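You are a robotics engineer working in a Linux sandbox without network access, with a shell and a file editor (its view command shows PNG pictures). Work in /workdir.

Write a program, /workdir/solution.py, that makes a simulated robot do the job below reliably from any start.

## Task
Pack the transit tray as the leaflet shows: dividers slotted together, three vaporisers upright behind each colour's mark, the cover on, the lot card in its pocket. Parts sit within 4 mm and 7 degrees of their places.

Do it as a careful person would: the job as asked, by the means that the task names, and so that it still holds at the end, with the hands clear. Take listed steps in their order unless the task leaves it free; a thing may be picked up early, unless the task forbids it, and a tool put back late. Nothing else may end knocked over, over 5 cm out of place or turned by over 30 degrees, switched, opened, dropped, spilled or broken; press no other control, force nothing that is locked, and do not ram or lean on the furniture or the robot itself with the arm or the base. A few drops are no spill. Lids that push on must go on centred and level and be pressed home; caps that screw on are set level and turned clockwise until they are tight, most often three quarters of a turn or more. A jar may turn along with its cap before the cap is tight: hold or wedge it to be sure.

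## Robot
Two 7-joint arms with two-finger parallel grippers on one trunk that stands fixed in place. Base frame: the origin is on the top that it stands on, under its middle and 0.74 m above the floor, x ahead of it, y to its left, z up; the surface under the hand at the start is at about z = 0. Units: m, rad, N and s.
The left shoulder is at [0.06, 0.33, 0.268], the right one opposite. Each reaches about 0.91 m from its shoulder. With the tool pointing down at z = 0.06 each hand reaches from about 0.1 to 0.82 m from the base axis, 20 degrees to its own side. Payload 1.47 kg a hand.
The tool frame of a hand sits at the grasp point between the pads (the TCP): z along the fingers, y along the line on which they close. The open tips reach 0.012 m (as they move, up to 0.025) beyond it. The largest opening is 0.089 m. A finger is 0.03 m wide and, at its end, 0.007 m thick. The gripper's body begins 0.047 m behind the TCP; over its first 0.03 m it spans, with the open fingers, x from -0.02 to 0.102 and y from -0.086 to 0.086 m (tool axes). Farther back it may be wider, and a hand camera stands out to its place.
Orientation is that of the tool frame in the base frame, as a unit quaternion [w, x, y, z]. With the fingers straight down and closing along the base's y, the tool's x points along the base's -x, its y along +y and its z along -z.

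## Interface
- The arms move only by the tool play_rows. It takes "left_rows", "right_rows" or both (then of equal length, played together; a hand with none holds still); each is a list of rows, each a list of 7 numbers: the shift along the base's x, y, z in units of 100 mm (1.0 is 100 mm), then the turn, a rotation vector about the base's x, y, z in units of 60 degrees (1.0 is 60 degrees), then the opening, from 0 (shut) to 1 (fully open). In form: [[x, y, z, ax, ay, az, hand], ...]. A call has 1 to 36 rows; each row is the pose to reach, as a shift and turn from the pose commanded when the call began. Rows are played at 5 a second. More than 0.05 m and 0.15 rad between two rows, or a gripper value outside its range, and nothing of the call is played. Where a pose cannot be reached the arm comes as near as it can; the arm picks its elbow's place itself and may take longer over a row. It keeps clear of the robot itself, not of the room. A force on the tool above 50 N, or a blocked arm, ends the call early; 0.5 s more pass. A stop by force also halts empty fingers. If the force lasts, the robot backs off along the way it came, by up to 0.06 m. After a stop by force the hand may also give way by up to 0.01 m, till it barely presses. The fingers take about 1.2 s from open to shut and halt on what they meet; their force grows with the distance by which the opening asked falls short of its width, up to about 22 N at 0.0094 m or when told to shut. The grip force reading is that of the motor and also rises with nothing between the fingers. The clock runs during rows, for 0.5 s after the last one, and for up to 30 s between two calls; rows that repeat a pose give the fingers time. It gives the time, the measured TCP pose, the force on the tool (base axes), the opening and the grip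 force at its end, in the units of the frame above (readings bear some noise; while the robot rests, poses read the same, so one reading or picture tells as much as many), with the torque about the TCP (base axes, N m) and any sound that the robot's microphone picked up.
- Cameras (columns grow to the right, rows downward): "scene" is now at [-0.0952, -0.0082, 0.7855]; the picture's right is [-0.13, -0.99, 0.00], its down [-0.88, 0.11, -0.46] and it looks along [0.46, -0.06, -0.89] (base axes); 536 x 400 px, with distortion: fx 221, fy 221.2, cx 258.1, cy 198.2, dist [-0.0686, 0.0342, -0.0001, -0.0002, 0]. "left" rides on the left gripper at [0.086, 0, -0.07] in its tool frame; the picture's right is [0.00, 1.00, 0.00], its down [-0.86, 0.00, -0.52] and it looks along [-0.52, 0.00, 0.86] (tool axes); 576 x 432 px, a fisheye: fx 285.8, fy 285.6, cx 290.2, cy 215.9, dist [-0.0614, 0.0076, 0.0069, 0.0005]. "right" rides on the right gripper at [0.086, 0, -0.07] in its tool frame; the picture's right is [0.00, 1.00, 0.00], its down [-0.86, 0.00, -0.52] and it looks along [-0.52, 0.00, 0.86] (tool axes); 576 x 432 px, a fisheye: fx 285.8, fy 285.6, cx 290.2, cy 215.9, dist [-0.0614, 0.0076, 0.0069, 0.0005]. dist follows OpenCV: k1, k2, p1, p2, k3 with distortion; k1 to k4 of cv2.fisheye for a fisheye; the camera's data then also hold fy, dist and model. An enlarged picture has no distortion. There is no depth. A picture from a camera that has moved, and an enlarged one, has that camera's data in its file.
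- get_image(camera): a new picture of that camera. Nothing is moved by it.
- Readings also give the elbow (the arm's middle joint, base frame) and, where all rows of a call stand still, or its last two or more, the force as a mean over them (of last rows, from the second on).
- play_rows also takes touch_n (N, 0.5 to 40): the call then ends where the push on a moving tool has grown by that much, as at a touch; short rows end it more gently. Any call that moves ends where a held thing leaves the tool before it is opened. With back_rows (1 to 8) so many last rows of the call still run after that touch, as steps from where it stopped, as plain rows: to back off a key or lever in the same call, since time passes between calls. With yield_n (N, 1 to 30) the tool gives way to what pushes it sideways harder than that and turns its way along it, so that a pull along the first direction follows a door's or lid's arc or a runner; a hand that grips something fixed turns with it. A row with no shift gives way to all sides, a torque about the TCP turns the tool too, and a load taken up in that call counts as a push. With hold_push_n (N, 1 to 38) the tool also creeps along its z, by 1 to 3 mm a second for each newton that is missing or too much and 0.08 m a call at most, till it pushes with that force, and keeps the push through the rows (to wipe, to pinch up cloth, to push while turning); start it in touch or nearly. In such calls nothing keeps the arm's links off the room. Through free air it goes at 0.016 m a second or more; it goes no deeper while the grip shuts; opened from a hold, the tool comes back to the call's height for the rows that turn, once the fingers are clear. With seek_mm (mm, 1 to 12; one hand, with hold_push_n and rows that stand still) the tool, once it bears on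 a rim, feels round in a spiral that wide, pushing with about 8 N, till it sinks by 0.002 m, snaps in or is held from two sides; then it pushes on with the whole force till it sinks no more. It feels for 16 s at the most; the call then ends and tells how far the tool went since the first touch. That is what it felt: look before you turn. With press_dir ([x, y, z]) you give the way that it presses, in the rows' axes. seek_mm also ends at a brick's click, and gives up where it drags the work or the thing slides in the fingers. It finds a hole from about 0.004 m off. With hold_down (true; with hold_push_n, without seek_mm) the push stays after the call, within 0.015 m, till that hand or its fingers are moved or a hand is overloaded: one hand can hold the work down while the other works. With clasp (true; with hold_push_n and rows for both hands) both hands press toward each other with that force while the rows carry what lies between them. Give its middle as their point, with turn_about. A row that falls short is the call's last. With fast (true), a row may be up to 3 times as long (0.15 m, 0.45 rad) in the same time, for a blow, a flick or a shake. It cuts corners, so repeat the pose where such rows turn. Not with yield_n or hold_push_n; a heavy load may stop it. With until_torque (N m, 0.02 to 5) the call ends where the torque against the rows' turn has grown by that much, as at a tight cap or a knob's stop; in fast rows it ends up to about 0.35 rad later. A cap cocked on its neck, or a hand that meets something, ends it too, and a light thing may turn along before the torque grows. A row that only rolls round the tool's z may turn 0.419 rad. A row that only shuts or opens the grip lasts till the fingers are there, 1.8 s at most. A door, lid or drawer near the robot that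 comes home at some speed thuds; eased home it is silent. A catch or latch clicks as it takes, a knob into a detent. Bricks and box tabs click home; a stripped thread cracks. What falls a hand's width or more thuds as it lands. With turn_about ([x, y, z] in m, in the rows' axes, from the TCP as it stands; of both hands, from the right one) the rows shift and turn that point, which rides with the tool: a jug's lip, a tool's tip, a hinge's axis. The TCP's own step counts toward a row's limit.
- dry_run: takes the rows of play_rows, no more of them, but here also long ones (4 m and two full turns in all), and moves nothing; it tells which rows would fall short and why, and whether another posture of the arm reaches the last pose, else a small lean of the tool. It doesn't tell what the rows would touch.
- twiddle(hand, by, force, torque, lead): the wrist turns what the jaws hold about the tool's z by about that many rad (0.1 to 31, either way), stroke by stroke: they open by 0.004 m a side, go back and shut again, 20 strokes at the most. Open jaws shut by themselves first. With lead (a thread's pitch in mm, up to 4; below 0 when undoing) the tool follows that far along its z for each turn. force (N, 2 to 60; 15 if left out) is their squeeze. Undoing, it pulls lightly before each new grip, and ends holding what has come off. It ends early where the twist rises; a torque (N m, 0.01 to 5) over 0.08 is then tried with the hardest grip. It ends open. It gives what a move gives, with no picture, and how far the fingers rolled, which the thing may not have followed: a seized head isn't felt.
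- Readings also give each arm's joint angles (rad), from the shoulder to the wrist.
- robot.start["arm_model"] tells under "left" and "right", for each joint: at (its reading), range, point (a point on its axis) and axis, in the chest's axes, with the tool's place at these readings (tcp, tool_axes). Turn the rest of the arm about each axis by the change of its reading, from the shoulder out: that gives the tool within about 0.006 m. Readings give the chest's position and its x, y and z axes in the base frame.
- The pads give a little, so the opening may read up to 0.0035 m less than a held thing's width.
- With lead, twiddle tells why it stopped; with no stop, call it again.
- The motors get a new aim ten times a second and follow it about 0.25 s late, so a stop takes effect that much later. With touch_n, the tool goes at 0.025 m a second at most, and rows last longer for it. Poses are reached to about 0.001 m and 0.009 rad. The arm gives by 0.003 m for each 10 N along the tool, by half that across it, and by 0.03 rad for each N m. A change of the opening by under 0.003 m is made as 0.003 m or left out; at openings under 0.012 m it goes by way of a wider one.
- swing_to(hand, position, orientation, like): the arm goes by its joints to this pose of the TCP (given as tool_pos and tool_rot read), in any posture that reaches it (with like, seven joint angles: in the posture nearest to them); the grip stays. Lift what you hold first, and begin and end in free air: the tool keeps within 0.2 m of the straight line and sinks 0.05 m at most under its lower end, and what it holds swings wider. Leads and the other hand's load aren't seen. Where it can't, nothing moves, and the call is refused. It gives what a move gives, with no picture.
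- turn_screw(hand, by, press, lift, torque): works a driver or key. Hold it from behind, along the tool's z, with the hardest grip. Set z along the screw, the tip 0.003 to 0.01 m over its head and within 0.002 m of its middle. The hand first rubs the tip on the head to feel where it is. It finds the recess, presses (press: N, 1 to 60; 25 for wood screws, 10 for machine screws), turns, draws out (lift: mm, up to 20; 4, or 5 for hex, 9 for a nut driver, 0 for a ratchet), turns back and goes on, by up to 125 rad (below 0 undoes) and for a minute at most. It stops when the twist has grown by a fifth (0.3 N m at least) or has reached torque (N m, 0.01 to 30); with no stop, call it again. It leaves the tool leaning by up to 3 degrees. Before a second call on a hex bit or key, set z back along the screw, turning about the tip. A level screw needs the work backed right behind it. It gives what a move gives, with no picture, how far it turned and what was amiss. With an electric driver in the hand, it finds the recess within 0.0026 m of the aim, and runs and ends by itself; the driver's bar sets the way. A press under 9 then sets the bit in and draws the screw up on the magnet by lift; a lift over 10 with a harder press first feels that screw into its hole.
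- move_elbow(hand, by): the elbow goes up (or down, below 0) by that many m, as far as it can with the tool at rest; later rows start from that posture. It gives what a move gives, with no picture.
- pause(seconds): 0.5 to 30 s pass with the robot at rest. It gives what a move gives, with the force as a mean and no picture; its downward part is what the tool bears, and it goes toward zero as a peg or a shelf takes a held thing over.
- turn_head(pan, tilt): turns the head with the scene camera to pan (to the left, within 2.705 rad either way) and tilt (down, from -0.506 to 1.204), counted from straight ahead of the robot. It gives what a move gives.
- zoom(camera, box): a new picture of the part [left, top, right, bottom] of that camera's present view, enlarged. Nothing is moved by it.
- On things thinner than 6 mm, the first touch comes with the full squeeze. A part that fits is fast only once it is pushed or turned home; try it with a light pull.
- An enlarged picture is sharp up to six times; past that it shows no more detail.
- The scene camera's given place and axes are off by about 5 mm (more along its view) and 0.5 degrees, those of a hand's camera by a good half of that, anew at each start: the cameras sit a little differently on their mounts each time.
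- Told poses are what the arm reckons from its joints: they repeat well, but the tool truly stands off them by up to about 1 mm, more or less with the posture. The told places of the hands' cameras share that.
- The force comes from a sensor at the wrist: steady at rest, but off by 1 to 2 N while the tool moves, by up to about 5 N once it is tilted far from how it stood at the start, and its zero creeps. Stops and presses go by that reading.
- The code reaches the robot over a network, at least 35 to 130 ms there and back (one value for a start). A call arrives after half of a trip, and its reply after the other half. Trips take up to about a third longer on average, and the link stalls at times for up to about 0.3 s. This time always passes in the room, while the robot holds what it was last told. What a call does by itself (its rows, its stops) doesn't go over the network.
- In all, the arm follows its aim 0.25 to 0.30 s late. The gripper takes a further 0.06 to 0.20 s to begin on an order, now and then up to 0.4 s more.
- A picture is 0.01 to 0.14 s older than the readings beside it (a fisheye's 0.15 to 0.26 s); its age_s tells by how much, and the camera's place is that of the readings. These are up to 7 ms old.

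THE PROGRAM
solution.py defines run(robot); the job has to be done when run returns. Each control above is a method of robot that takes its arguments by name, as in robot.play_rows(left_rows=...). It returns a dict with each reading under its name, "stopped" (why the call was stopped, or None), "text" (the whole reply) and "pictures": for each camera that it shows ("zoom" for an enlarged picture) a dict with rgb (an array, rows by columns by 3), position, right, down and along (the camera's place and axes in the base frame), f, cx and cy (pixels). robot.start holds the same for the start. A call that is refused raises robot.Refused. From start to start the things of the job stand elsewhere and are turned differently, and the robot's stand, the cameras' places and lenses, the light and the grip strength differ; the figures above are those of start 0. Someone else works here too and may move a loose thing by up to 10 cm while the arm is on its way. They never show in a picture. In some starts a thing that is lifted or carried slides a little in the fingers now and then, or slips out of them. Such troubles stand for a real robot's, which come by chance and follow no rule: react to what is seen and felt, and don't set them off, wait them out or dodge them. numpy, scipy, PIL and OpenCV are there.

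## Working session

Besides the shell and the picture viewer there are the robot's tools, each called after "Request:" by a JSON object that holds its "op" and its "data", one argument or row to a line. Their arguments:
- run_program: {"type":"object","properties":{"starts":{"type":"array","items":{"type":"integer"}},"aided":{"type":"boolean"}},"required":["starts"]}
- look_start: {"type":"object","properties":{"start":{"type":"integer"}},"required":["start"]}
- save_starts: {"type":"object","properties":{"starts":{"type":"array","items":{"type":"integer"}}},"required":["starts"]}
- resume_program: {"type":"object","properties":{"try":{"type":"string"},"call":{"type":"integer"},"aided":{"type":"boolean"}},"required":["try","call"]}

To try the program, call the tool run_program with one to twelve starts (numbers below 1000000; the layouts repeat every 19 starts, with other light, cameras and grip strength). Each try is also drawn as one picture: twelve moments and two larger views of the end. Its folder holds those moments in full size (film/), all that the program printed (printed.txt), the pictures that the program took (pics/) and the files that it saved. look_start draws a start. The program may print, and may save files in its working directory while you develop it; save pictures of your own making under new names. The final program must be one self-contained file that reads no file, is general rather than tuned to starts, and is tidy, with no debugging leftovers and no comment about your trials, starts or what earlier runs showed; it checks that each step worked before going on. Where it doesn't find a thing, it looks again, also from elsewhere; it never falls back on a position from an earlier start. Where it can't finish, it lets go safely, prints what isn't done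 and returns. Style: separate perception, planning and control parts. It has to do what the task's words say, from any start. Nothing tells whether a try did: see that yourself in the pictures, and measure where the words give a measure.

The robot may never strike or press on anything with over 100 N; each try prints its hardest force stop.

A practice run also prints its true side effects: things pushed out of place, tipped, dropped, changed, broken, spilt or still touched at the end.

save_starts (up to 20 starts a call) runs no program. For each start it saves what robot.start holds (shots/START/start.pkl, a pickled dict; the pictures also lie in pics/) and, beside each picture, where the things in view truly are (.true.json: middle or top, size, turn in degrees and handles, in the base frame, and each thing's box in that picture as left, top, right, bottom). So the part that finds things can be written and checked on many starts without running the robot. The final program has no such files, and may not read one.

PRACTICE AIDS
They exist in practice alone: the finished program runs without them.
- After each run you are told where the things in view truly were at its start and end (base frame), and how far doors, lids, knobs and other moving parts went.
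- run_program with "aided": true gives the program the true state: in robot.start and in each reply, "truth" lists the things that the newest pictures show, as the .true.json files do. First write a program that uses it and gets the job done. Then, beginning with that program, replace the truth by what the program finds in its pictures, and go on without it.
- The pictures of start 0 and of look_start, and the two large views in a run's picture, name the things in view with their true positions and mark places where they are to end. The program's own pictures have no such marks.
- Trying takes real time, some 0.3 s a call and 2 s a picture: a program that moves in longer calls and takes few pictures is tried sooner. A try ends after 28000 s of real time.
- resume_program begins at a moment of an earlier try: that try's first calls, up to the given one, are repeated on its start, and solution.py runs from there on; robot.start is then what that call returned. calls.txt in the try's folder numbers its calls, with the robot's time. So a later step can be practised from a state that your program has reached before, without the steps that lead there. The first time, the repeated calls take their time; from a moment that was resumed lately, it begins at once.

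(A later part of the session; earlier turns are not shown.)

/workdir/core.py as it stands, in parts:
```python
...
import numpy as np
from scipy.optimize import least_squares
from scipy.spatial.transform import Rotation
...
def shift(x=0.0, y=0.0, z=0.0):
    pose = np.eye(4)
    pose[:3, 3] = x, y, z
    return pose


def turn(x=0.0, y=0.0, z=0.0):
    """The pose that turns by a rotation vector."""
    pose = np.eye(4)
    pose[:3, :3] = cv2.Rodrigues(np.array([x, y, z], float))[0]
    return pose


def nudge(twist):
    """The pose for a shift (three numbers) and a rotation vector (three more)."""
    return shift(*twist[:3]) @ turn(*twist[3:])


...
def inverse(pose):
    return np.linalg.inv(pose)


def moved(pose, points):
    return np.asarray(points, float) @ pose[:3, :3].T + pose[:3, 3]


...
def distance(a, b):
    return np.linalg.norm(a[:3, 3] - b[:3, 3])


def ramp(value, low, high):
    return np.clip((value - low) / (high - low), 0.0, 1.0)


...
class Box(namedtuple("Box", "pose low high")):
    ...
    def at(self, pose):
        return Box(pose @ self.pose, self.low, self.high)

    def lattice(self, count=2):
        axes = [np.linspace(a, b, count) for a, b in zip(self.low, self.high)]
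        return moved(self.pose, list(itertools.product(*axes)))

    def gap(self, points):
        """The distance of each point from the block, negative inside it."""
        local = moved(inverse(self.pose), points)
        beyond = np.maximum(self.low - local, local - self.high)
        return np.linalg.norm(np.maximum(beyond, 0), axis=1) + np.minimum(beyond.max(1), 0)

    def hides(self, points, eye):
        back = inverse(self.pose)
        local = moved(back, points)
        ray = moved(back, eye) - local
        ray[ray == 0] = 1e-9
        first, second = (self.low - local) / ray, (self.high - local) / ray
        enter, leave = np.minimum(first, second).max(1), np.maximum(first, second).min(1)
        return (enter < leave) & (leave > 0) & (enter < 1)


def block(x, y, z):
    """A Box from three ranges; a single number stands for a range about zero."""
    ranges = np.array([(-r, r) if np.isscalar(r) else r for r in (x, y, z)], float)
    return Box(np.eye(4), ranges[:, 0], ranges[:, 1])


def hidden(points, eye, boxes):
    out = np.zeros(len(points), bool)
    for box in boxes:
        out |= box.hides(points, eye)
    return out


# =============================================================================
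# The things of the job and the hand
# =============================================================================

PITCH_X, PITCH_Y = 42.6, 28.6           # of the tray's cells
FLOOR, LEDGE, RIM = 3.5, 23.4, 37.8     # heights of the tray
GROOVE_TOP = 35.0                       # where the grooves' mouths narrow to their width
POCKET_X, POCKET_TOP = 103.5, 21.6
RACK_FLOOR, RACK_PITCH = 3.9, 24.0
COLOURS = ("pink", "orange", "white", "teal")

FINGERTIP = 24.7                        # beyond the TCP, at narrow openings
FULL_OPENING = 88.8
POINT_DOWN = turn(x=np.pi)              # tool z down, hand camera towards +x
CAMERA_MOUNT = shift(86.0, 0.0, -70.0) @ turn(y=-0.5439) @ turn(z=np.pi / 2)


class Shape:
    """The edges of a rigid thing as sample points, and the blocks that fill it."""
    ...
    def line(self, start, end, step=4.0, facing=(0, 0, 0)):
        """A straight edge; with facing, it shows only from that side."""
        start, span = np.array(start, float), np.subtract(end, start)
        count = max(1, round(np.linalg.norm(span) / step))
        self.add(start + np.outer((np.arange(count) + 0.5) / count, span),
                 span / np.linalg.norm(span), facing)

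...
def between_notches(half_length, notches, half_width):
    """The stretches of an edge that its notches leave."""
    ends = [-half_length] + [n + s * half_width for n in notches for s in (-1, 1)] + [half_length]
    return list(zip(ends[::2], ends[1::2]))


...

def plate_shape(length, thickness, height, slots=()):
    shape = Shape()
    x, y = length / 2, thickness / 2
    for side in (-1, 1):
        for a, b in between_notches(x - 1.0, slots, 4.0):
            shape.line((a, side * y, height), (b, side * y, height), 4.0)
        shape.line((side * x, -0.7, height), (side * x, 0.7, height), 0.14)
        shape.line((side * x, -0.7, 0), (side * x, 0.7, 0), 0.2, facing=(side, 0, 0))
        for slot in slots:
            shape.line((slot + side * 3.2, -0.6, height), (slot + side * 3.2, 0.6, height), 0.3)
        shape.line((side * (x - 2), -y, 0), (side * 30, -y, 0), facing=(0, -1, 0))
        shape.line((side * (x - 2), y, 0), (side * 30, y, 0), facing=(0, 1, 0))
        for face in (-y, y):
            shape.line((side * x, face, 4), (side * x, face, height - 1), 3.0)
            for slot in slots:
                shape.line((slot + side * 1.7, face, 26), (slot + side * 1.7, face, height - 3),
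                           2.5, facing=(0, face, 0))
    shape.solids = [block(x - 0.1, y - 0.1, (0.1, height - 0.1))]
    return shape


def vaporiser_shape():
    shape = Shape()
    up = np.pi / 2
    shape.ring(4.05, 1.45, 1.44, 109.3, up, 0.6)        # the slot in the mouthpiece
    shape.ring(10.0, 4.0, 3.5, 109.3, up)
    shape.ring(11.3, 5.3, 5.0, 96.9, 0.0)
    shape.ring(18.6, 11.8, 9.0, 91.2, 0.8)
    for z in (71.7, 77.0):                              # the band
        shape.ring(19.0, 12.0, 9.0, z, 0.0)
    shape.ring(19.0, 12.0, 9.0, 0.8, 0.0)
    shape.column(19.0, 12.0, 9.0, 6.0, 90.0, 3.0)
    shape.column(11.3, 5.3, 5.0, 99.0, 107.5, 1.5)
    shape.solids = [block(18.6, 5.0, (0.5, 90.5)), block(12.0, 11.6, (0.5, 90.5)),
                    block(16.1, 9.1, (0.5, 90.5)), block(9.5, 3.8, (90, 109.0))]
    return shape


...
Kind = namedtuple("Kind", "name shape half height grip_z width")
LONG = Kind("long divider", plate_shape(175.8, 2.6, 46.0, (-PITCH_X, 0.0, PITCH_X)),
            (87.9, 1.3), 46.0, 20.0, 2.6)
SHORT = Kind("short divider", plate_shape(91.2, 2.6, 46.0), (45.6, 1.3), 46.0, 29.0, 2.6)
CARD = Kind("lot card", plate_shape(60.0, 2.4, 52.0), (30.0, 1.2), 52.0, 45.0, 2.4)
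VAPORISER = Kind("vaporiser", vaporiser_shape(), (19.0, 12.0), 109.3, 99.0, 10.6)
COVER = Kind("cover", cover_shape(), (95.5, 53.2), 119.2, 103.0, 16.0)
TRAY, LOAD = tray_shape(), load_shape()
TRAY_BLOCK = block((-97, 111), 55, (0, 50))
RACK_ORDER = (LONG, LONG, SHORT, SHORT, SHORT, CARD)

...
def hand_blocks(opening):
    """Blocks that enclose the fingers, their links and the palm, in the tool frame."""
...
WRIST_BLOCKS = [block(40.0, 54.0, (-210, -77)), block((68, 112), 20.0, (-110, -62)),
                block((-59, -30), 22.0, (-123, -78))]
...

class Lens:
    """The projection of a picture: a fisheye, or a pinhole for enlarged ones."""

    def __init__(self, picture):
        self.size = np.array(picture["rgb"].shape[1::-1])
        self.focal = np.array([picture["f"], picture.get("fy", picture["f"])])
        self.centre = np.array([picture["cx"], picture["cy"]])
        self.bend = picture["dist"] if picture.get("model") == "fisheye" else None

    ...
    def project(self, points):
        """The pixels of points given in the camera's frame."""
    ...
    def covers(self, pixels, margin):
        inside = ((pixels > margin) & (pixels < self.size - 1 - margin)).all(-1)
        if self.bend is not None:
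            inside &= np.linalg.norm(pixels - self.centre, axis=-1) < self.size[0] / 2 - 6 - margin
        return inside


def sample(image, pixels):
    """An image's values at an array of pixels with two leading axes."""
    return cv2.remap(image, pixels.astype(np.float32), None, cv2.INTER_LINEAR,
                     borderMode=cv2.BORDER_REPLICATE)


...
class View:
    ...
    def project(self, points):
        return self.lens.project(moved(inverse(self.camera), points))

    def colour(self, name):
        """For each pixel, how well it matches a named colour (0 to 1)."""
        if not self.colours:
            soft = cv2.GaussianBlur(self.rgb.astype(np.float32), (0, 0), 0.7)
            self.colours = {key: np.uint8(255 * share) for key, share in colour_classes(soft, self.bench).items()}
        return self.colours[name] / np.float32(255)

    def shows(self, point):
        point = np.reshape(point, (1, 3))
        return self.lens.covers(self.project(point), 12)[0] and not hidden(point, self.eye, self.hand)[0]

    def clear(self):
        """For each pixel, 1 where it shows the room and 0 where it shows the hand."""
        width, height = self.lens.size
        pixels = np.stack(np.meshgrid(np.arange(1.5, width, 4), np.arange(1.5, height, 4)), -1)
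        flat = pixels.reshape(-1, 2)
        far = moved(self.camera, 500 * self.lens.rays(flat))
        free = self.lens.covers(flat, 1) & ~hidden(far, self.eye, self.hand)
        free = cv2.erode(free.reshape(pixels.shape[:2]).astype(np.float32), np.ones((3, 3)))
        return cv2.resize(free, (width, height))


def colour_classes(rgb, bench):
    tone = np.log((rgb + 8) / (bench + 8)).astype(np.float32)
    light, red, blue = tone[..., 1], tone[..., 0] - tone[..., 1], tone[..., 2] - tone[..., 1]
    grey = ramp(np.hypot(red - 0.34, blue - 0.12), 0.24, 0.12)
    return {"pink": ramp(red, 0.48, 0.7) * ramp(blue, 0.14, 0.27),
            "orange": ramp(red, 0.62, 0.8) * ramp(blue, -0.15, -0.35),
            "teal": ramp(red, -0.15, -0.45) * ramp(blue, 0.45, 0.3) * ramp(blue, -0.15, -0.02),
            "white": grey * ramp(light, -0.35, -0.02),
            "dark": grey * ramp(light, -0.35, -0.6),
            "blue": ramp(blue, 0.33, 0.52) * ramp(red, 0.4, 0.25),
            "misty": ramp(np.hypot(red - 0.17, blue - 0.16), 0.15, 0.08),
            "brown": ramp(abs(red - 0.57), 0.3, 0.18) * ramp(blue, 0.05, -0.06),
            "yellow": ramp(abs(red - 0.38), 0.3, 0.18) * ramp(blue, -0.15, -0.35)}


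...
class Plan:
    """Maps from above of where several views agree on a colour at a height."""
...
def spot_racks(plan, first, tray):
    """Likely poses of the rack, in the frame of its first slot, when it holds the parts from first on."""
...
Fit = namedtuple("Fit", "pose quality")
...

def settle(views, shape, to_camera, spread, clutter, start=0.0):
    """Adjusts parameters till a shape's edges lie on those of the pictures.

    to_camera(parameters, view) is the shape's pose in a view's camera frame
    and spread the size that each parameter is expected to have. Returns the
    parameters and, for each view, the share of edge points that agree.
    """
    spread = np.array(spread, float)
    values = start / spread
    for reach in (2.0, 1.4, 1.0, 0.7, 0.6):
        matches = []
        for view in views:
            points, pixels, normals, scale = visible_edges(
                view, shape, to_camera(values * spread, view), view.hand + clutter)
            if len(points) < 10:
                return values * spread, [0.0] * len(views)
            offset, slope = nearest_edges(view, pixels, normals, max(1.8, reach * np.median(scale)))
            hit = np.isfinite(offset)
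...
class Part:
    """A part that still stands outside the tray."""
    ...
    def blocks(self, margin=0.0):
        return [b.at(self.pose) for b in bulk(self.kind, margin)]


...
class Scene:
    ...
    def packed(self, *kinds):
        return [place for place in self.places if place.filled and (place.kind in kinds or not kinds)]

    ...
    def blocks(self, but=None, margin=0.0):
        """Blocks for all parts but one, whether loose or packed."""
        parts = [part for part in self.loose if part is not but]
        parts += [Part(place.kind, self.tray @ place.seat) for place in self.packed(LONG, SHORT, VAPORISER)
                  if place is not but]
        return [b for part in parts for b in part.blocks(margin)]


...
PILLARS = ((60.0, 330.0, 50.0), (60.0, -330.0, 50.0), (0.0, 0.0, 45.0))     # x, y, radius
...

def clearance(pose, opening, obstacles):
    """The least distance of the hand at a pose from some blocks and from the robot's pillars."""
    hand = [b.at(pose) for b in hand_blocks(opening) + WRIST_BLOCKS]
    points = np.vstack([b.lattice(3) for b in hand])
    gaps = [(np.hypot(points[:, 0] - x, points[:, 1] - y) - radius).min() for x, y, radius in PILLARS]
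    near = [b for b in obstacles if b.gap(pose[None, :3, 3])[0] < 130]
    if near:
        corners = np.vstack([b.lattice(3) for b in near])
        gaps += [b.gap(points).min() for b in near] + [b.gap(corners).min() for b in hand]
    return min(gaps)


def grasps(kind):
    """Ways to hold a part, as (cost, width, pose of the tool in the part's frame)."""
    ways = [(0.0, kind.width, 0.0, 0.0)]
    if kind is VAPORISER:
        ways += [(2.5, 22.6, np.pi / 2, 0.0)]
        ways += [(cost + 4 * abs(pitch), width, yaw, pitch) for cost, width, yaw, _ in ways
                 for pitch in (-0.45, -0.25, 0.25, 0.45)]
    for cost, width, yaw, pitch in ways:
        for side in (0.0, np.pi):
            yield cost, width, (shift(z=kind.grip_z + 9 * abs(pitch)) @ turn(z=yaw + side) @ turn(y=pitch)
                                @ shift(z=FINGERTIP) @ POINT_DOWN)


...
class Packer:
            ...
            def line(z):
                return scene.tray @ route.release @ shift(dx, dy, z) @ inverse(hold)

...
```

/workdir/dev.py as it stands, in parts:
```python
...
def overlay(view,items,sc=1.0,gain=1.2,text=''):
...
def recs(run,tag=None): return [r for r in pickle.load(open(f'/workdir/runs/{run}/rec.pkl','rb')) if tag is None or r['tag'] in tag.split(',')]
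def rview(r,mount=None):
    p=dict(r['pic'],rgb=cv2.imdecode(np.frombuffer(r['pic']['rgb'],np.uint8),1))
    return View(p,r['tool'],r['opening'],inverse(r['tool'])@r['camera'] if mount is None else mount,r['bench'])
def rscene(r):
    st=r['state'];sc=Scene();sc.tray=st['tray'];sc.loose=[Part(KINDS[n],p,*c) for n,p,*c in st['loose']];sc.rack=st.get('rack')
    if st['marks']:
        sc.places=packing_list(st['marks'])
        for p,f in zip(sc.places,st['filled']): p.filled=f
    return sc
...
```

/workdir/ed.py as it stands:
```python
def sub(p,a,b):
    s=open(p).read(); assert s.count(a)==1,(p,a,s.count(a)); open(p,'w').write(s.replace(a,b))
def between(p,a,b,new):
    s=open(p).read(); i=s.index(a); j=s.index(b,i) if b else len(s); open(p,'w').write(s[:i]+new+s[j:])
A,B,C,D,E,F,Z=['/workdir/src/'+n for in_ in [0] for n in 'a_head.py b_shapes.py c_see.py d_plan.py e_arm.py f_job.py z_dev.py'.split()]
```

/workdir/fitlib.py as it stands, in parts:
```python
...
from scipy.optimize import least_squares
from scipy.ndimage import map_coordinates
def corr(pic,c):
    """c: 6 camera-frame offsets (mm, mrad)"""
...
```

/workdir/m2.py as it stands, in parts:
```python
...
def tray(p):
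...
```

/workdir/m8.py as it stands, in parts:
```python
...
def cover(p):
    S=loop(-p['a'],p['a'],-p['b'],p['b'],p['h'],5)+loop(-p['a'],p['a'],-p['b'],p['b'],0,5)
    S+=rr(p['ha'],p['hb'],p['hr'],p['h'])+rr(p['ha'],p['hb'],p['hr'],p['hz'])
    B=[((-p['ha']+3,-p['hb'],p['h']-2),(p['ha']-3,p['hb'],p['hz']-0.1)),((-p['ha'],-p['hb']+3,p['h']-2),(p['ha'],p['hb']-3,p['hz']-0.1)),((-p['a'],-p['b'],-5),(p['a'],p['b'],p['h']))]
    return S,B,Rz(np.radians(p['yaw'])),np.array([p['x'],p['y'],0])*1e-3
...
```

View /workdir/v/m.jpg

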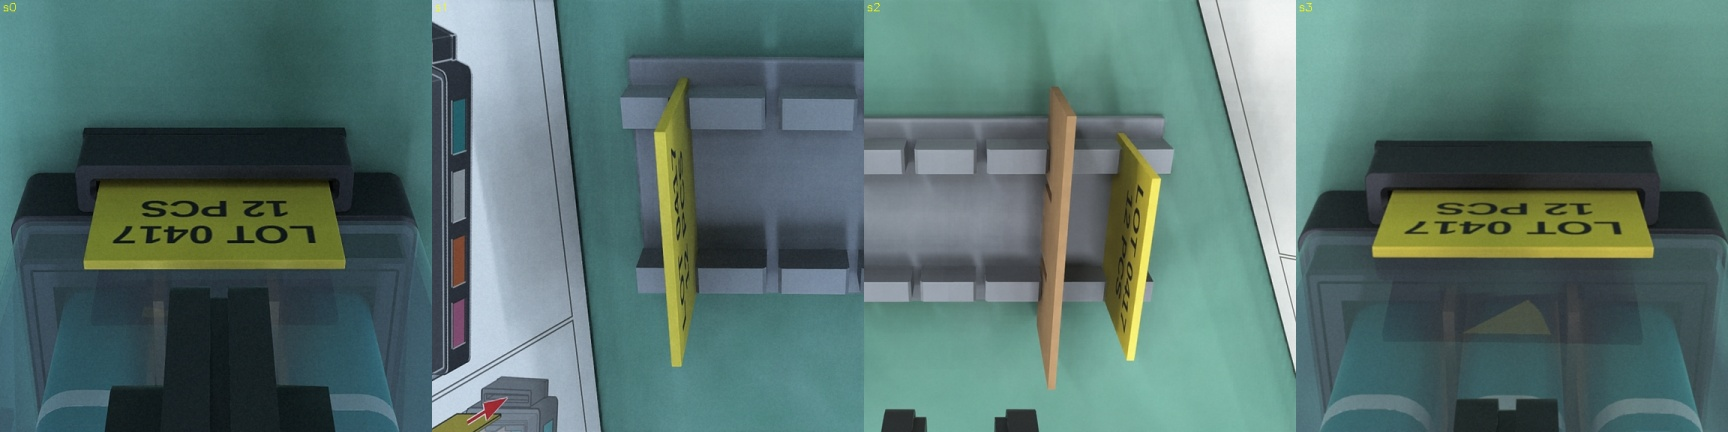

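```bash
cd /workdir && cat > e7.py <<'E'
from ed import *
sub(A,"from scipy.optimize import","from scipy.ndimage import map_coordinates\nfrom scipy.optimize import")
between(A,'    def hides(','def block(','''    def entry(self, eye, points):
        """How far along the way from the eye to each point the block begins; inf off its side."""
        back = inverse(self.pose)
        start = moved(back, eye)
        ray = moved(back, points) - start
        ray[ray == 0] = 1e-9
        first, second = (self.low - start) / ray, (self.high - start) / ray
        enter, leave = np.minimum(first, second).max(1), np.maximum(first, second).min(1)
        return np.where((enter < leave) & (leave > 0), enter, np.inf)


''')
between(A,'def hidden(',None,'''def hidden(points, eye, boxes):
    out = np.zeros(len(points), bool)
    for box in boxes:
        out |= box.entry(eye, points) < 1
    return out


def separation(some, others):
    """The least gap between two sets of blocks, negative where they overlap."""
    def measures(boxes):
        return (np.array([moved(b.pose, (b.low + b.high) / 2) for b in boxes]),
                np.array([b.pose[:3, :3].T for b in boxes]), np.array([(b.high - b.low) / 2 for b in boxes]))

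    if not some or not others:
        return np.inf
    (p, u, a), (q, v, b) = measures(some), measures(others)
    u, v = np.broadcast_arrays(u[:, None], v[None])
    crossed = np.cross(u[:, :, :, None], v[:, :, None]).reshape(len(p), len(q), 9, 3)
    ways = np.concatenate([u, v, crossed / np.maximum(np.linalg.norm(crossed, axis=-1), 1e-3)[..., None]], 2)
    gaps = (abs(ways @ (p[:, None] - q[None])[..., None]) - abs(ways @ u.swapaxes(2, 3)) @ a[:, None, :, None]
            - abs(ways @ v.swapaxes(2, 3)) @ b[None, :, :, None])[..., 0]
    return np.where(np.linalg.norm(ways, axis=-1) > 0.99, gaps, -np.inf).max(2).min()
''')
between(D,'def clearance(','def grasps','''def hand_at(pose, opening):
    return [b.at(pose) for b in hand_blocks(opening) + WRIST_BLOCKS]


def clearance(pose, opening, obstacles):
    """The least distance of the hand at a pose from some blocks and from the robot's pillars."""
    hand = hand_at(pose, opening)
    points = np.vstack([b.lattice(3) for b in hand])
    gaps = [(np.hypot(points[:, 0] - x, points[:, 1] - y) - radius).min() for x, y, radius in PILLARS]
    return min(gaps + [separation(hand, [b for b in obstacles if b.gap(pose[None, :3, 3])[0] < 240])])


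''')
between(C,'    def clear(self)','def colour_classes','''    def depth(self, boxes):
        """For each pixel, the distance to the first of some blocks or FAR; 0 outside the lens."""
        width, height = self.lens.size
        pixels = np.stack(np.meshgrid(np.arange(1.5, width, 4), np.arange(1.5, height, 4)), -1)
        rays = self.lens.rays(pixels.reshape(-1, 2))
        ahead = moved(self.camera, rays / np.linalg.norm(rays, axis=1, keepdims=True))
        depth = np.where(self.lens.covers(pixels.reshape(-1, 2), 1), FAR, 0.0)
        for box in boxes:
            depth = np.minimum(depth, box.entry(self.eye, ahead))
        depth = np.pad(depth.reshape(pixels.shape[:2]).astype(np.float32), 1, mode="edge")[1:-1, 1:-1]
        return cv2.resize(cv2.erode(depth, np.ones((2, 2))), (width, height), interpolation=cv2.INTER_NEAREST)

    def clear(self):
        """For each pixel, 1 where it shows the room and 0 where it shows the hand."""
        return cv2.erode(np.float32(self.depth(self.hand) == FAR), np.ones((7, 7)))


''')
sub(C,'''        depth = np.pad(depth.reshape(pixels.shape[:2]).astype(np.float32), 1, mode="edge")[1:-1, 1:-1]
        return cv2.resize(cv2.erode(depth, np.ones((2, 2))), (width, height), interpolation=cv2.INTER_NEAREST)
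''','''        return cv2.resize(np.float32(depth.reshape(pixels.shape[:2])), (width, height),
                          interpolation=cv2.INTER_NEAREST)
''')
sub(C,'np.ones((7, 7)))','np.ones((9, 9)))')
sub(C,'class Lens:','FAR = 5000.0\n\n\nclass Lens:')
sub(C,'''    return {"pink":''','''    return {"bench": ramp(np.hypot(red, blue), 0.2, 0.12) * ramp(abs(light + 0.1), 0.8, 0.6),
            "pink":''')
sub(C,'''def settle(views, shape, to_camera, spread, clutter, start=0.0):''','''def settle(views, shape, to_camera, spread, clutter, start=0.0, first=()):''')
sub(C,"for reach in (2.0, 1.4, 1.0, 0.7, 0.6):","for reach in (*first, 2.0, 1.4, 1.0, 0.7, 0.6):")
sub(C,'''    and spread the size that each parameter is expected to have. Returns the
    parameters and, for each view, the share of edge points that agree.
''','''    and spread the size that each parameter is expected to have; first lists
    wider reaches to begin with. Returns the parameters and, for each view,
    the share of edge points that agree.
''')
# ---- shapes: slots of the short divider, full lower edges, bodies
between(B,'def plate_shape(','def vaporiser_shape','''def plate_shape(length, thickness, height, slots=(), slots_up=True):
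    shape = Shape()
    x, y = length / 2, thickness / 2
    upper, lower = (slots, ()) if slots_up else ((), slots)
    for side in (-1, 1):
        for a, b in between_notches(x - 1.0, upper, 4.0):
            shape.line((a, side * y, height), (b, side * y, height), 4.0)
        for a, b in between_notches(x - 2.0, lower, 4.0):
            shape.line((a, side * y, 0), (b, side * y, 0), 4.0, facing=(0, side, 0))
        shape.line((side * x, -0.7, height), (side * x, 0.7, height), 0.14)
        shape.line((side * x, -0.7, 0), (side * x, 0.7, 0), 0.2, facing=(side, 0, 0))
        for slot in upper:
            shape.line((slot + side * 3.2, -0.6, height), (slot + side * 3.2, 0.6, height), 0.3)
        for face in (-y, y):
            shape.line((side * x, face, 4), (side * x, face, height - 1), 3.0)
            for slot in slots:
                z0, z1 = (26, height - 3) if slots_up else (3, 20)
                shape.line((slot + side * 1.7, face, z0), (slot + side * 1.7, face, z1), 2.5, facing=(0, face, 0))
    shape.solids = [block(x - 0.1, y - 0.1, (0.1, height - 0.1))]
    return shape


''')
sub(B,'''SHORT = Kind("short divider", plate_shape(91.2, 2.6, 46.0), (45.6, 1.3), 46.0, 29.0, 2.6)''','''SHORT = Kind("short divider", plate_shape(91.2, 2.6, 46.0, (-PITCH_Y / 2, PITCH_Y / 2), False),
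             (45.6, 1.3), 46.0, 29.0, 2.6)''')
sub(B,"RACK_ORDER = (","RACK_BLOCK = block(27, (-15, 135), (0, 20))\nBENCH = block(2000, 2000, (-100, 0))\nRACK_ORDER = (")
E
python3 e7.py && cat > src/c_stray.py <<'E'
# =============================================================================
# Perception: parts that have fallen and lie anyhow
# =============================================================================

def paint(kind, colour):
    """The name of a part's colour."""
    return colour if kind is VAPORISER else {CARD.name: "yellow", COVER.name: "blue"}.get(kind.name, "brown")


def painted_points(kind):
    """Points that fill the coloured bulk of a part, counted from its middle."""
    x, y = kind.half
    if kind is VAPORISER:
        across = [(-x + 2, 0), (x - 2, 0), (-8, -y + 2), (8, -y + 2), (-8, y - 2), (8, y - 2)]
        points = [(*spot, z) for spot in across for z in (2, 9, 20, 32, 44, 56, 66, 82, 88)]
        points += [(u, 0, z) for u in (-8, 8) for z in (99, 103, 107)]
    elif kind is COVER:
        points = block(24, 6, (101, 117)).lattice(4)
    else:
        points = [(u, 0, z) for u in np.linspace(1.5 - x, x - 1.5, 14) for z in (1.5, kind.height - 1.5)]
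        points += [(u, 0, z) for u in (1.5 - x, -0.7 * x, 0.15 * x, 0.7 * x, x - 1.5)
                   for z in np.linspace(7, kind.height - 7, 6)]
    return np.array(points, float) - (0, 0, kind.height / 2)


class Hull:
    """For each cell of a region, how well the views that reach it agree on a colour (-1 to 1).

    Known blocks hide what lies behind them, and those that are alike in
    colour account for the pixels that they cover.
    """

    def __init__(self, views, colour, known, alike, region, cell):
        self.low, self.cell = region.low, cell
        xs, ys, zs = (np.arange(a, b, cell) for a, b in zip(region.low, region.high))
        votes, weights = np.zeros((2, len(zs), len(xs), len(ys)), np.float32)
        for view in views:
            depth, evidence = view.depth(view.hand + known), 2 * view.colour(colour) - 1
            evidence[(view.depth(alike) < FAR) & (evidence > 0)] = 0.0
            for k, z in enumerate(zs):
                grid = np.stack(np.meshgrid(xs, ys, [z], indexing="ij"), -1)[:, :, 0]
                pixels, span = view.project(grid), np.linalg.norm(grid - view.eye, axis=-1)
                weight = (span < sample(depth, pixels) + 1) * view.lens.covers(pixels, 2) * (
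                    (view.eye[2] - z) / span) ** 3
                votes[k] += weight * sample(evidence, pixels)
                weights[k] += weight
        self.values = np.moveaxis(votes / (weights + 0.25), 0, -1)

    def blobs(self, count):
        """The middles of the largest patches of the colour."""
        filled = ramp(self.values, 0.3, 0.6)
        mass = cv2.GaussianBlur(filled.sum(2), (0, 0), 18.0 / self.cell)
        cells = np.moveaxis(np.indices(mass.shape), 0, -1)
        for _ in range(count):
            if mass.max() * self.cell < 1.0:
                break
            peak = np.unravel_index(mass.argmax(), mass.shape)
            apart = np.linalg.norm(cells - peak, axis=-1) * self.cell
            yield self.low + self.cell * np.r_[peak, filled[apart < 25].sum(0).argmax()]
            mass[apart < 70] = 0.0

    def lay(self, kind, near):
        """Distinct poses near a point at which a part fills the colour best, as (score, pose)."""
        points, dice = painted_points(kind), np.random.default_rng(0)

        def scores(turns, middles):
            spots = turns @ points.T + middles[..., None]
            cells = np.moveaxis((spots - self.low[:, None]) / self.cell, -2, 0)
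            inside = map_coordinates(self.values, cells, order=1, cval=-1.0)
            return (inside - ramp(spots[..., 2, :], 0.0, -4.0)).mean(-1)

        walkers = np.arange(24)
        turns, middles = np.tile(np.eye(3), (24, 1, 1)), np.tile(near - points.mean(0) * (kind is COVER), (24, 1))
        for stride in np.r_[3.0, 1.0, np.geomspace(0.6, 0.015, 22)]:
            steps = dice.normal(size=(24, 120, 6)) * stride * np.linspace(0, 1, 120)[:, None]
            tried = (Rotation.from_rotvec(steps[..., 3:].reshape(-1, 3)).as_matrix().reshape(24, -1, 3, 3)
                     @ turns[:, None], middles[:, None] + steps[..., :3] * min(40.0, 20.0 / stride))
            merit = scores(*tried)
            turns, middles = (value[walkers, merit.argmax(1)] for value in tried)
        found = []
        for k in np.argsort(-merit.max(1)):
            pose = shift(*middles[k])
            pose[:3, :3] = turns[k]
            if all(distance(pose, other) > 8 or abs((pose.T @ other).diagonal()[:3]).min() < 0.96
                   for other in (other @ shift(z=kind.height / 2) for _, other in found)):
                found.append((merit[k].max(), pose @ shift(z=-kind.height / 2)))
        return found


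def fit_lying(views, kind, guess, clutter):
    """The pose of a part in any attitude, near a guess or the same turned over."""
    middle, fits = shift(z=kind.height / 2), []
    for over in (np.eye(4), turn(x=np.pi)):
        def pose(p):
            return guess @ middle @ over @ nudge(p) @ inverse(middle)

        values, qualities = settle(views, kind.shape, lambda p, v: inverse(v.camera) @ pose(p),
                                   (4.0, 4.0, 4.0, 0.12, 0.12, 0.12), clutter, first=(5.0, 4.0, 3.0))
        fits.append(Fit(pose(values), np.mean(qualities)))
    return max(fits, key=lambda fit: fit.quality)


E
cat > t26.py <<'E'
from dev import *
def known_blocks(sc,rack):
    return sc.blocks(margin=3.0)+[b.at(sc.tray) for b in TRAY.solids]+[RACK_BLOCK.at(rack)]+[block((x-r,x+r),(y-r,y+r),(0,300)) for x,y,r in PILLARS]
CASES=[('015_start38',573,VAPORISER,'teal'),('016_start75',535,VAPORISER,'white'),('010_start20',160,LONG,''),('010_start26',121,LONG,''),('010_start36',198,SHORT,'')]
if __name__=='__main__':
  for run,call,kind,col in CASES:
    R=recs(run,'survey');calls=sorted(set(r['call'] for r in R));r0=[r for r in R if r['call']==calls[0]];V0=[rview(r) for r in r0];s0=rscene(r0[0])
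    rack=spot_racks(Plan(V0),0,s0.tray)[0]
    rs=[r for r in R if r['call']==call];V=[rview(r) for r in rs];sc=rscene(rs[0]);first=len(sc.packed(LONG,SHORT))
    sc.loose=[p for p in sc.loose if p.kind in(VAPORISER,COVER)]+[Part(RACK_ORDER[k],slot(rack,k)) for k in range(first+(kind is not VAPORISER),6)]
    alike=[b for p in sc.loose+[Part(q.kind,sc.tray@q.seat,q.colour) for q in sc.packed()] if paint(p.kind,p.colour)==paint(kind,col) for b in p.blocks(3.0)]
    t=time.time();K=known_blocks(sc,rack)
    H=Hull(V,paint(kind,col),K,alike,block((20,620),(sc.tray[1,3]-400,sc.tray[1,3]+520),(0,135)),4.0);print(run,'hull %.1fs'%(time.time()-t))
    best=None
    for b in H.blobs(6):
        t=time.time();L=H.lay(kind,b);s,p=L[0];print('  blob',b,len(L),'%.2f'%s,'mid',moved(p,(0,0,kind.height/2)),'z',p[:3,2],'y',p[:3,1],'%.1fs'%(time.time()-t))
        if best is None or s>best[0][0]: best=L
    mid=moved(best[0][1],(0,0,kind.height/2));near=sorted((v for v in V if v.shows(mid)),key=lambda v:np.linalg.norm(v.eye-mid))[:3]
    F=[fit_lying(near,kind,p,K) for s,p in best[:5]];print('   fits',['%.2f/%.2f'%(s,f.quality) for (s,p),f in zip(best,F)]);f=max(F,key=lambda f:f.quality)
    ims=[]
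    for v in near:
        im=overlay(v,[(kind.shape,f.pose,K)],3.0);u,w=(v.project(mid)*3).astype(int);im=cv2.copyMakeBorder(im,200,200,200,200,0);ims.append(im[w:w+400,u:u+400][40:-40,40:-40])
    cv2.imwrite(f'v/f_{run}.png',np.vstack(ims))
  cv2.imwrite('v/m.jpg',np.hstack([cv2.imread(f'v/f_{c[0]}.png') for c in CASES]))
E
python3 t26.py
```

```text
015_start38 hull 2.4s
  blob [208.   23.9  24. ] 12 0.53 mid [205.66   2.54  16.09] z [-0.  1.  0.] y [ 0.93  0.   -0.37] 0.3s
  blob [208.  -48.1  24. ] 12 0.64 mid [204.98  -1.75  16.92] z [ 0.05 -1.   -0.02] y [ 0.4   0.04 -0.91] 0.3s
   fits ['0.64/0.82', '0.63/0.60', '0.63/0.81', '0.55/0.52', '0.52/0.31']Traceback (most recent call last):
  File "/workdir/t26.py", line 9, in <module>
    rs=[r for r in R if r['call']==call];V=[rview(r) for r in rs];sc=rscene(rs[0]);first=len(sc.packed(LONG,SHORT))
                                                                            ~~^^^
IndexError: list index out of range
```

View /workdir/v/m.jpg

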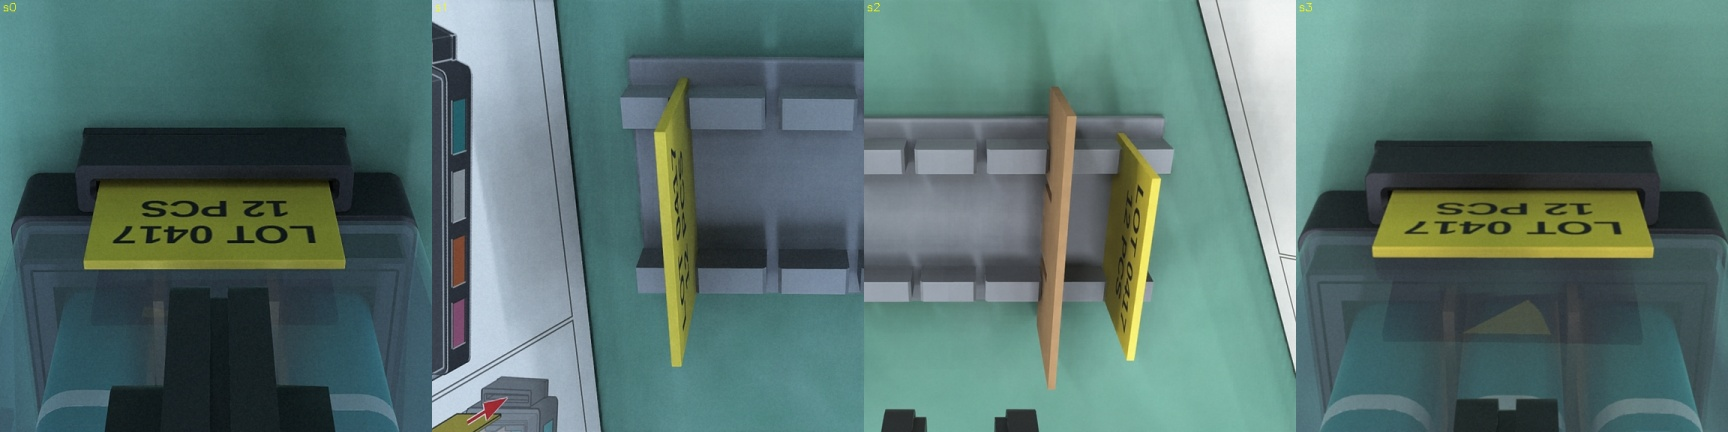

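```bash
cd /workdir && grep survey runs/016_start75/log.txt | cut -c1-200; sed -i "s/('016_start75',535/('016_start75',563/" t26.py && python3 t26.py
```

```text
[  30   35.4] survey 8 tray [280.  -87.5 -88. ] l(378,-71) l(402,-74) s(426,-76) s(449,-79) s(473,-81) l(497,-84) c(298,-330) p(369,156) p(90,138) p(438,227) o(491,122) o(220,150) o(220,85) w(374,57) 
[ 370  618.6] survey 8 tray [285.6 -91.5 -86.9] l(497,-85) c(300,-330) o(492,123) o(220,86) w(375,57) w(454,14) w(258,203) t(361,265) t(270,59) t(168,239)
[ 474  797.4] survey 8 tray [285.6 -91.4 -87. ] l(497,-85) c(300,-330) w(258,202) t(361,265) t(270,59) t(168,239)
[ 514  869.3] survey 8 tray [285.6 -91.4 -87. ] l(497,-85) c(300,-330) w(262,205) t(362,265) t(270,59) t(168,239)
[ 563  961.0] survey 8 tray [285.6 -91.6 -86.9] l(497,-85) c(300,-330) t(361,265) t(270,59) t(168,239)
[ 590 1012.5] survey 8 tray [285.6 -91.6 -86.9] l(497,-85) c(300,-330) t(361,265) t(270,59) t(168,239)
[ 617 1063.6] survey 8 tray [285.6 -91.6 -86.9] l(497,-85) c(300,-330) t(361,265) t(270,59) t(168,239)
015_start38 hull 2.6s
  blob [208.   23.9  24. ] 12 0.53 mid [205.66   2.54  16.09] z [-0.  1.  0.] y [ 0.93  0.   -0.37] 0.3s
  blob [208.  -48.1  24. ] 12 0.64 mid [204.98  -1.75  16.92] z [ 0.05 -1.   -0.02] y [ 0.4   0.04 -0.91] 0.3s
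   fits ['0.64/0.82', '0.63/0.60', '0.63/0.81', '0.55/0.52', '0.52/0.31']
016_start75 hull 2.4s
  blob [584.    44.44  72.  ] 14 0.80 mid [584.22  53.62  59.8 ] z [-0.35 -0.21  0.91] y [0.6  0.7  0.39] 0.3s
  blob [ 608.   -187.56   40.  ] 10 0.80 mid [ 596.74 -186.98   46.59] z [ 0.21 -0.55 -0.81] y [0.97 0.04 0.23] 0.3s
  blob [124.   308.44  56.  ] 8 0.79 mid [122.06 307.4   77.69] z [-0.   -0.24  0.97] y [-1.   -0.01 -0.  ] 0.3s
  blob [588.   116.44  48.  ] 20 0.80 mid [587.5   70.11  40.4 ] z [ 0.32  0.77 -0.56] y [-0.81 -0.09 -0.58] 0.3s
  blob [ 536.   -179.56   44.  ] 16 0.88 mid [ 539.98 -201.87   25.73] z [-0.    1.    0.02] y [ 0.97 -0.    0.23] 0.3s
  blob [ 124.   -319.56   48.  ] 9 0.72 mid [ 122.07 -315.15   68.64] z [-0.    0.08 -1.  ] y [ 1.   -0.01 -0.  ] 0.3s
   fits ['0.88/0.42', '0.87/0.39', '0.87/0.45', '0.85/0.46', '0.83/0.49']
010_start20 hull 2.7s
  blob [368.   -19.48  16.  ] 7 0.68 mid [369.31 -69.75  40.59] z [0.3  0.03 0.95] y [-0.95  0.01  0.3 ] 0.3s
  blob [ 368.   -115.48   20.  ] 4 0.68 mid [369.14 -69.86  40.34] z [-0.32 -0.01 -0.95] y [ 0.95 -0.   -0.32] 0.3s
  blob [ 312.   -447.48   68.  ] 19 0.04 mid [ 312.41 -360.02   46.44] z [0.06 0.01 1.  ] y [-0.99 -0.09  0.06] 0.3s
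  blob [452.   -63.48  56.  ] 12 0.67 mid [369.43 -69.67  40.78] z [0.27 0.07 0.96] y [ 0.96 -0.   -0.27] 0.3s
  blob [524.   -83.48  64.  ] 12 -0.22 mid [514.84 -83.39  70.93] z [ 0.   -0.04  1.  ] y [0.29 0.96 0.03] 0.3s
  blob [ 516.   -183.48   64.  ] 18 -0.27 mid [ 561.76 -128.59   79.98] z [-0.08 -0.31  0.95] y [-0.79  0.6   0.13] 0.3s
   fits ['0.68/0.61', '0.66/0.43', '0.62/0.14', '0.14/0.45']
010_start26 hull 2.6s
  blob [268.   -45.22  36.  ] 5 0.84 mid [261.1  -42.21  39.1 ] z [0.4  0.21 0.89] y [-0.91 -0.05  0.42] 0.3s
  blob [260.    26.78  40.  ] 8 0.84 mid [261.53 -42.35  39.72] z [0.4  0.21 0.89] y [ 0.91  0.05 -0.42] 0.3s
  blob [ 268.   -117.22   16.  ] 9 0.84 mid [261.15 -42.23  39.2 ] z [-0.4  -0.21 -0.89] y [ 0.91  0.05 -0.42] 0.3s
  blob [ 364.   -441.22   68.  ] 10 -0.54 mid [ 350.73 -435.01   66.53] z [0.54 0.01 0.84] y [ 0.05  1.   -0.05] 0.2s
  blob [ 568.   -109.22   96.  ] 17 0.00 mid [ 608.67 -116.02  106.5 ] z [ 0.13 -0.03 -0.99] y [0.99 0.06 0.13] 0.3s
  blob [492.   -25.22  56.  ] 19 -0.04 mid [494.38  -0.17  39.35] z [-0.   -0.05  1.  ] y [1.   0.03 0.  ] 0.3s
   fits ['0.84/0.31', '0.83/0.32', '0.76/0.25', '0.32/0.16', '0.32/0.19']
010_start36 hull 2.8s
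  blob [ 376.   -274.28   20.  ] 4 0.86 mid [ 376.06 -277.85   21.37] z [0.88 0.19 0.44] y [-0.34 -0.38  0.86] 0.3s
  blob [ 360.   -650.28   60.  ] 3 0.75 mid [ 359.62 -654.28   48.58] z [-0.   -0.82  0.57] y [-0.99  0.07  0.09] 0.3s
  blob [ 576.   -402.28   56.  ] 18 0.18 mid [ 595.08 -334.     72.5 ] z [ 0.31 -0.51 -0.8 ] y [0.9  0.44 0.07] 0.3s
  blob [ 308.   -698.28   44.  ] 9 0.75 mid [ 359.57 -654.27   48.39] z [-0.01 -0.82  0.57] y [-0.99  0.07  0.08] 0.3s
  blob [ 580.   -302.28   68.  ] 12 0.26 mid [ 591.35 -320.37   49.68] z [ 0.4  -0.71  0.58] y [0.86 0.51 0.03] 0.3s
  blob [424.   -10.28  72.  ] 4 0.18 mid [416.   -24.23  46.13] z [ 0.56  0.83 -0.  ] y [-0.83  0.56 -0.  ] 0.3s
   fits ['0.86/0.81', '0.74/0.23', '0.64/0.23', '0.61/0.27']
```

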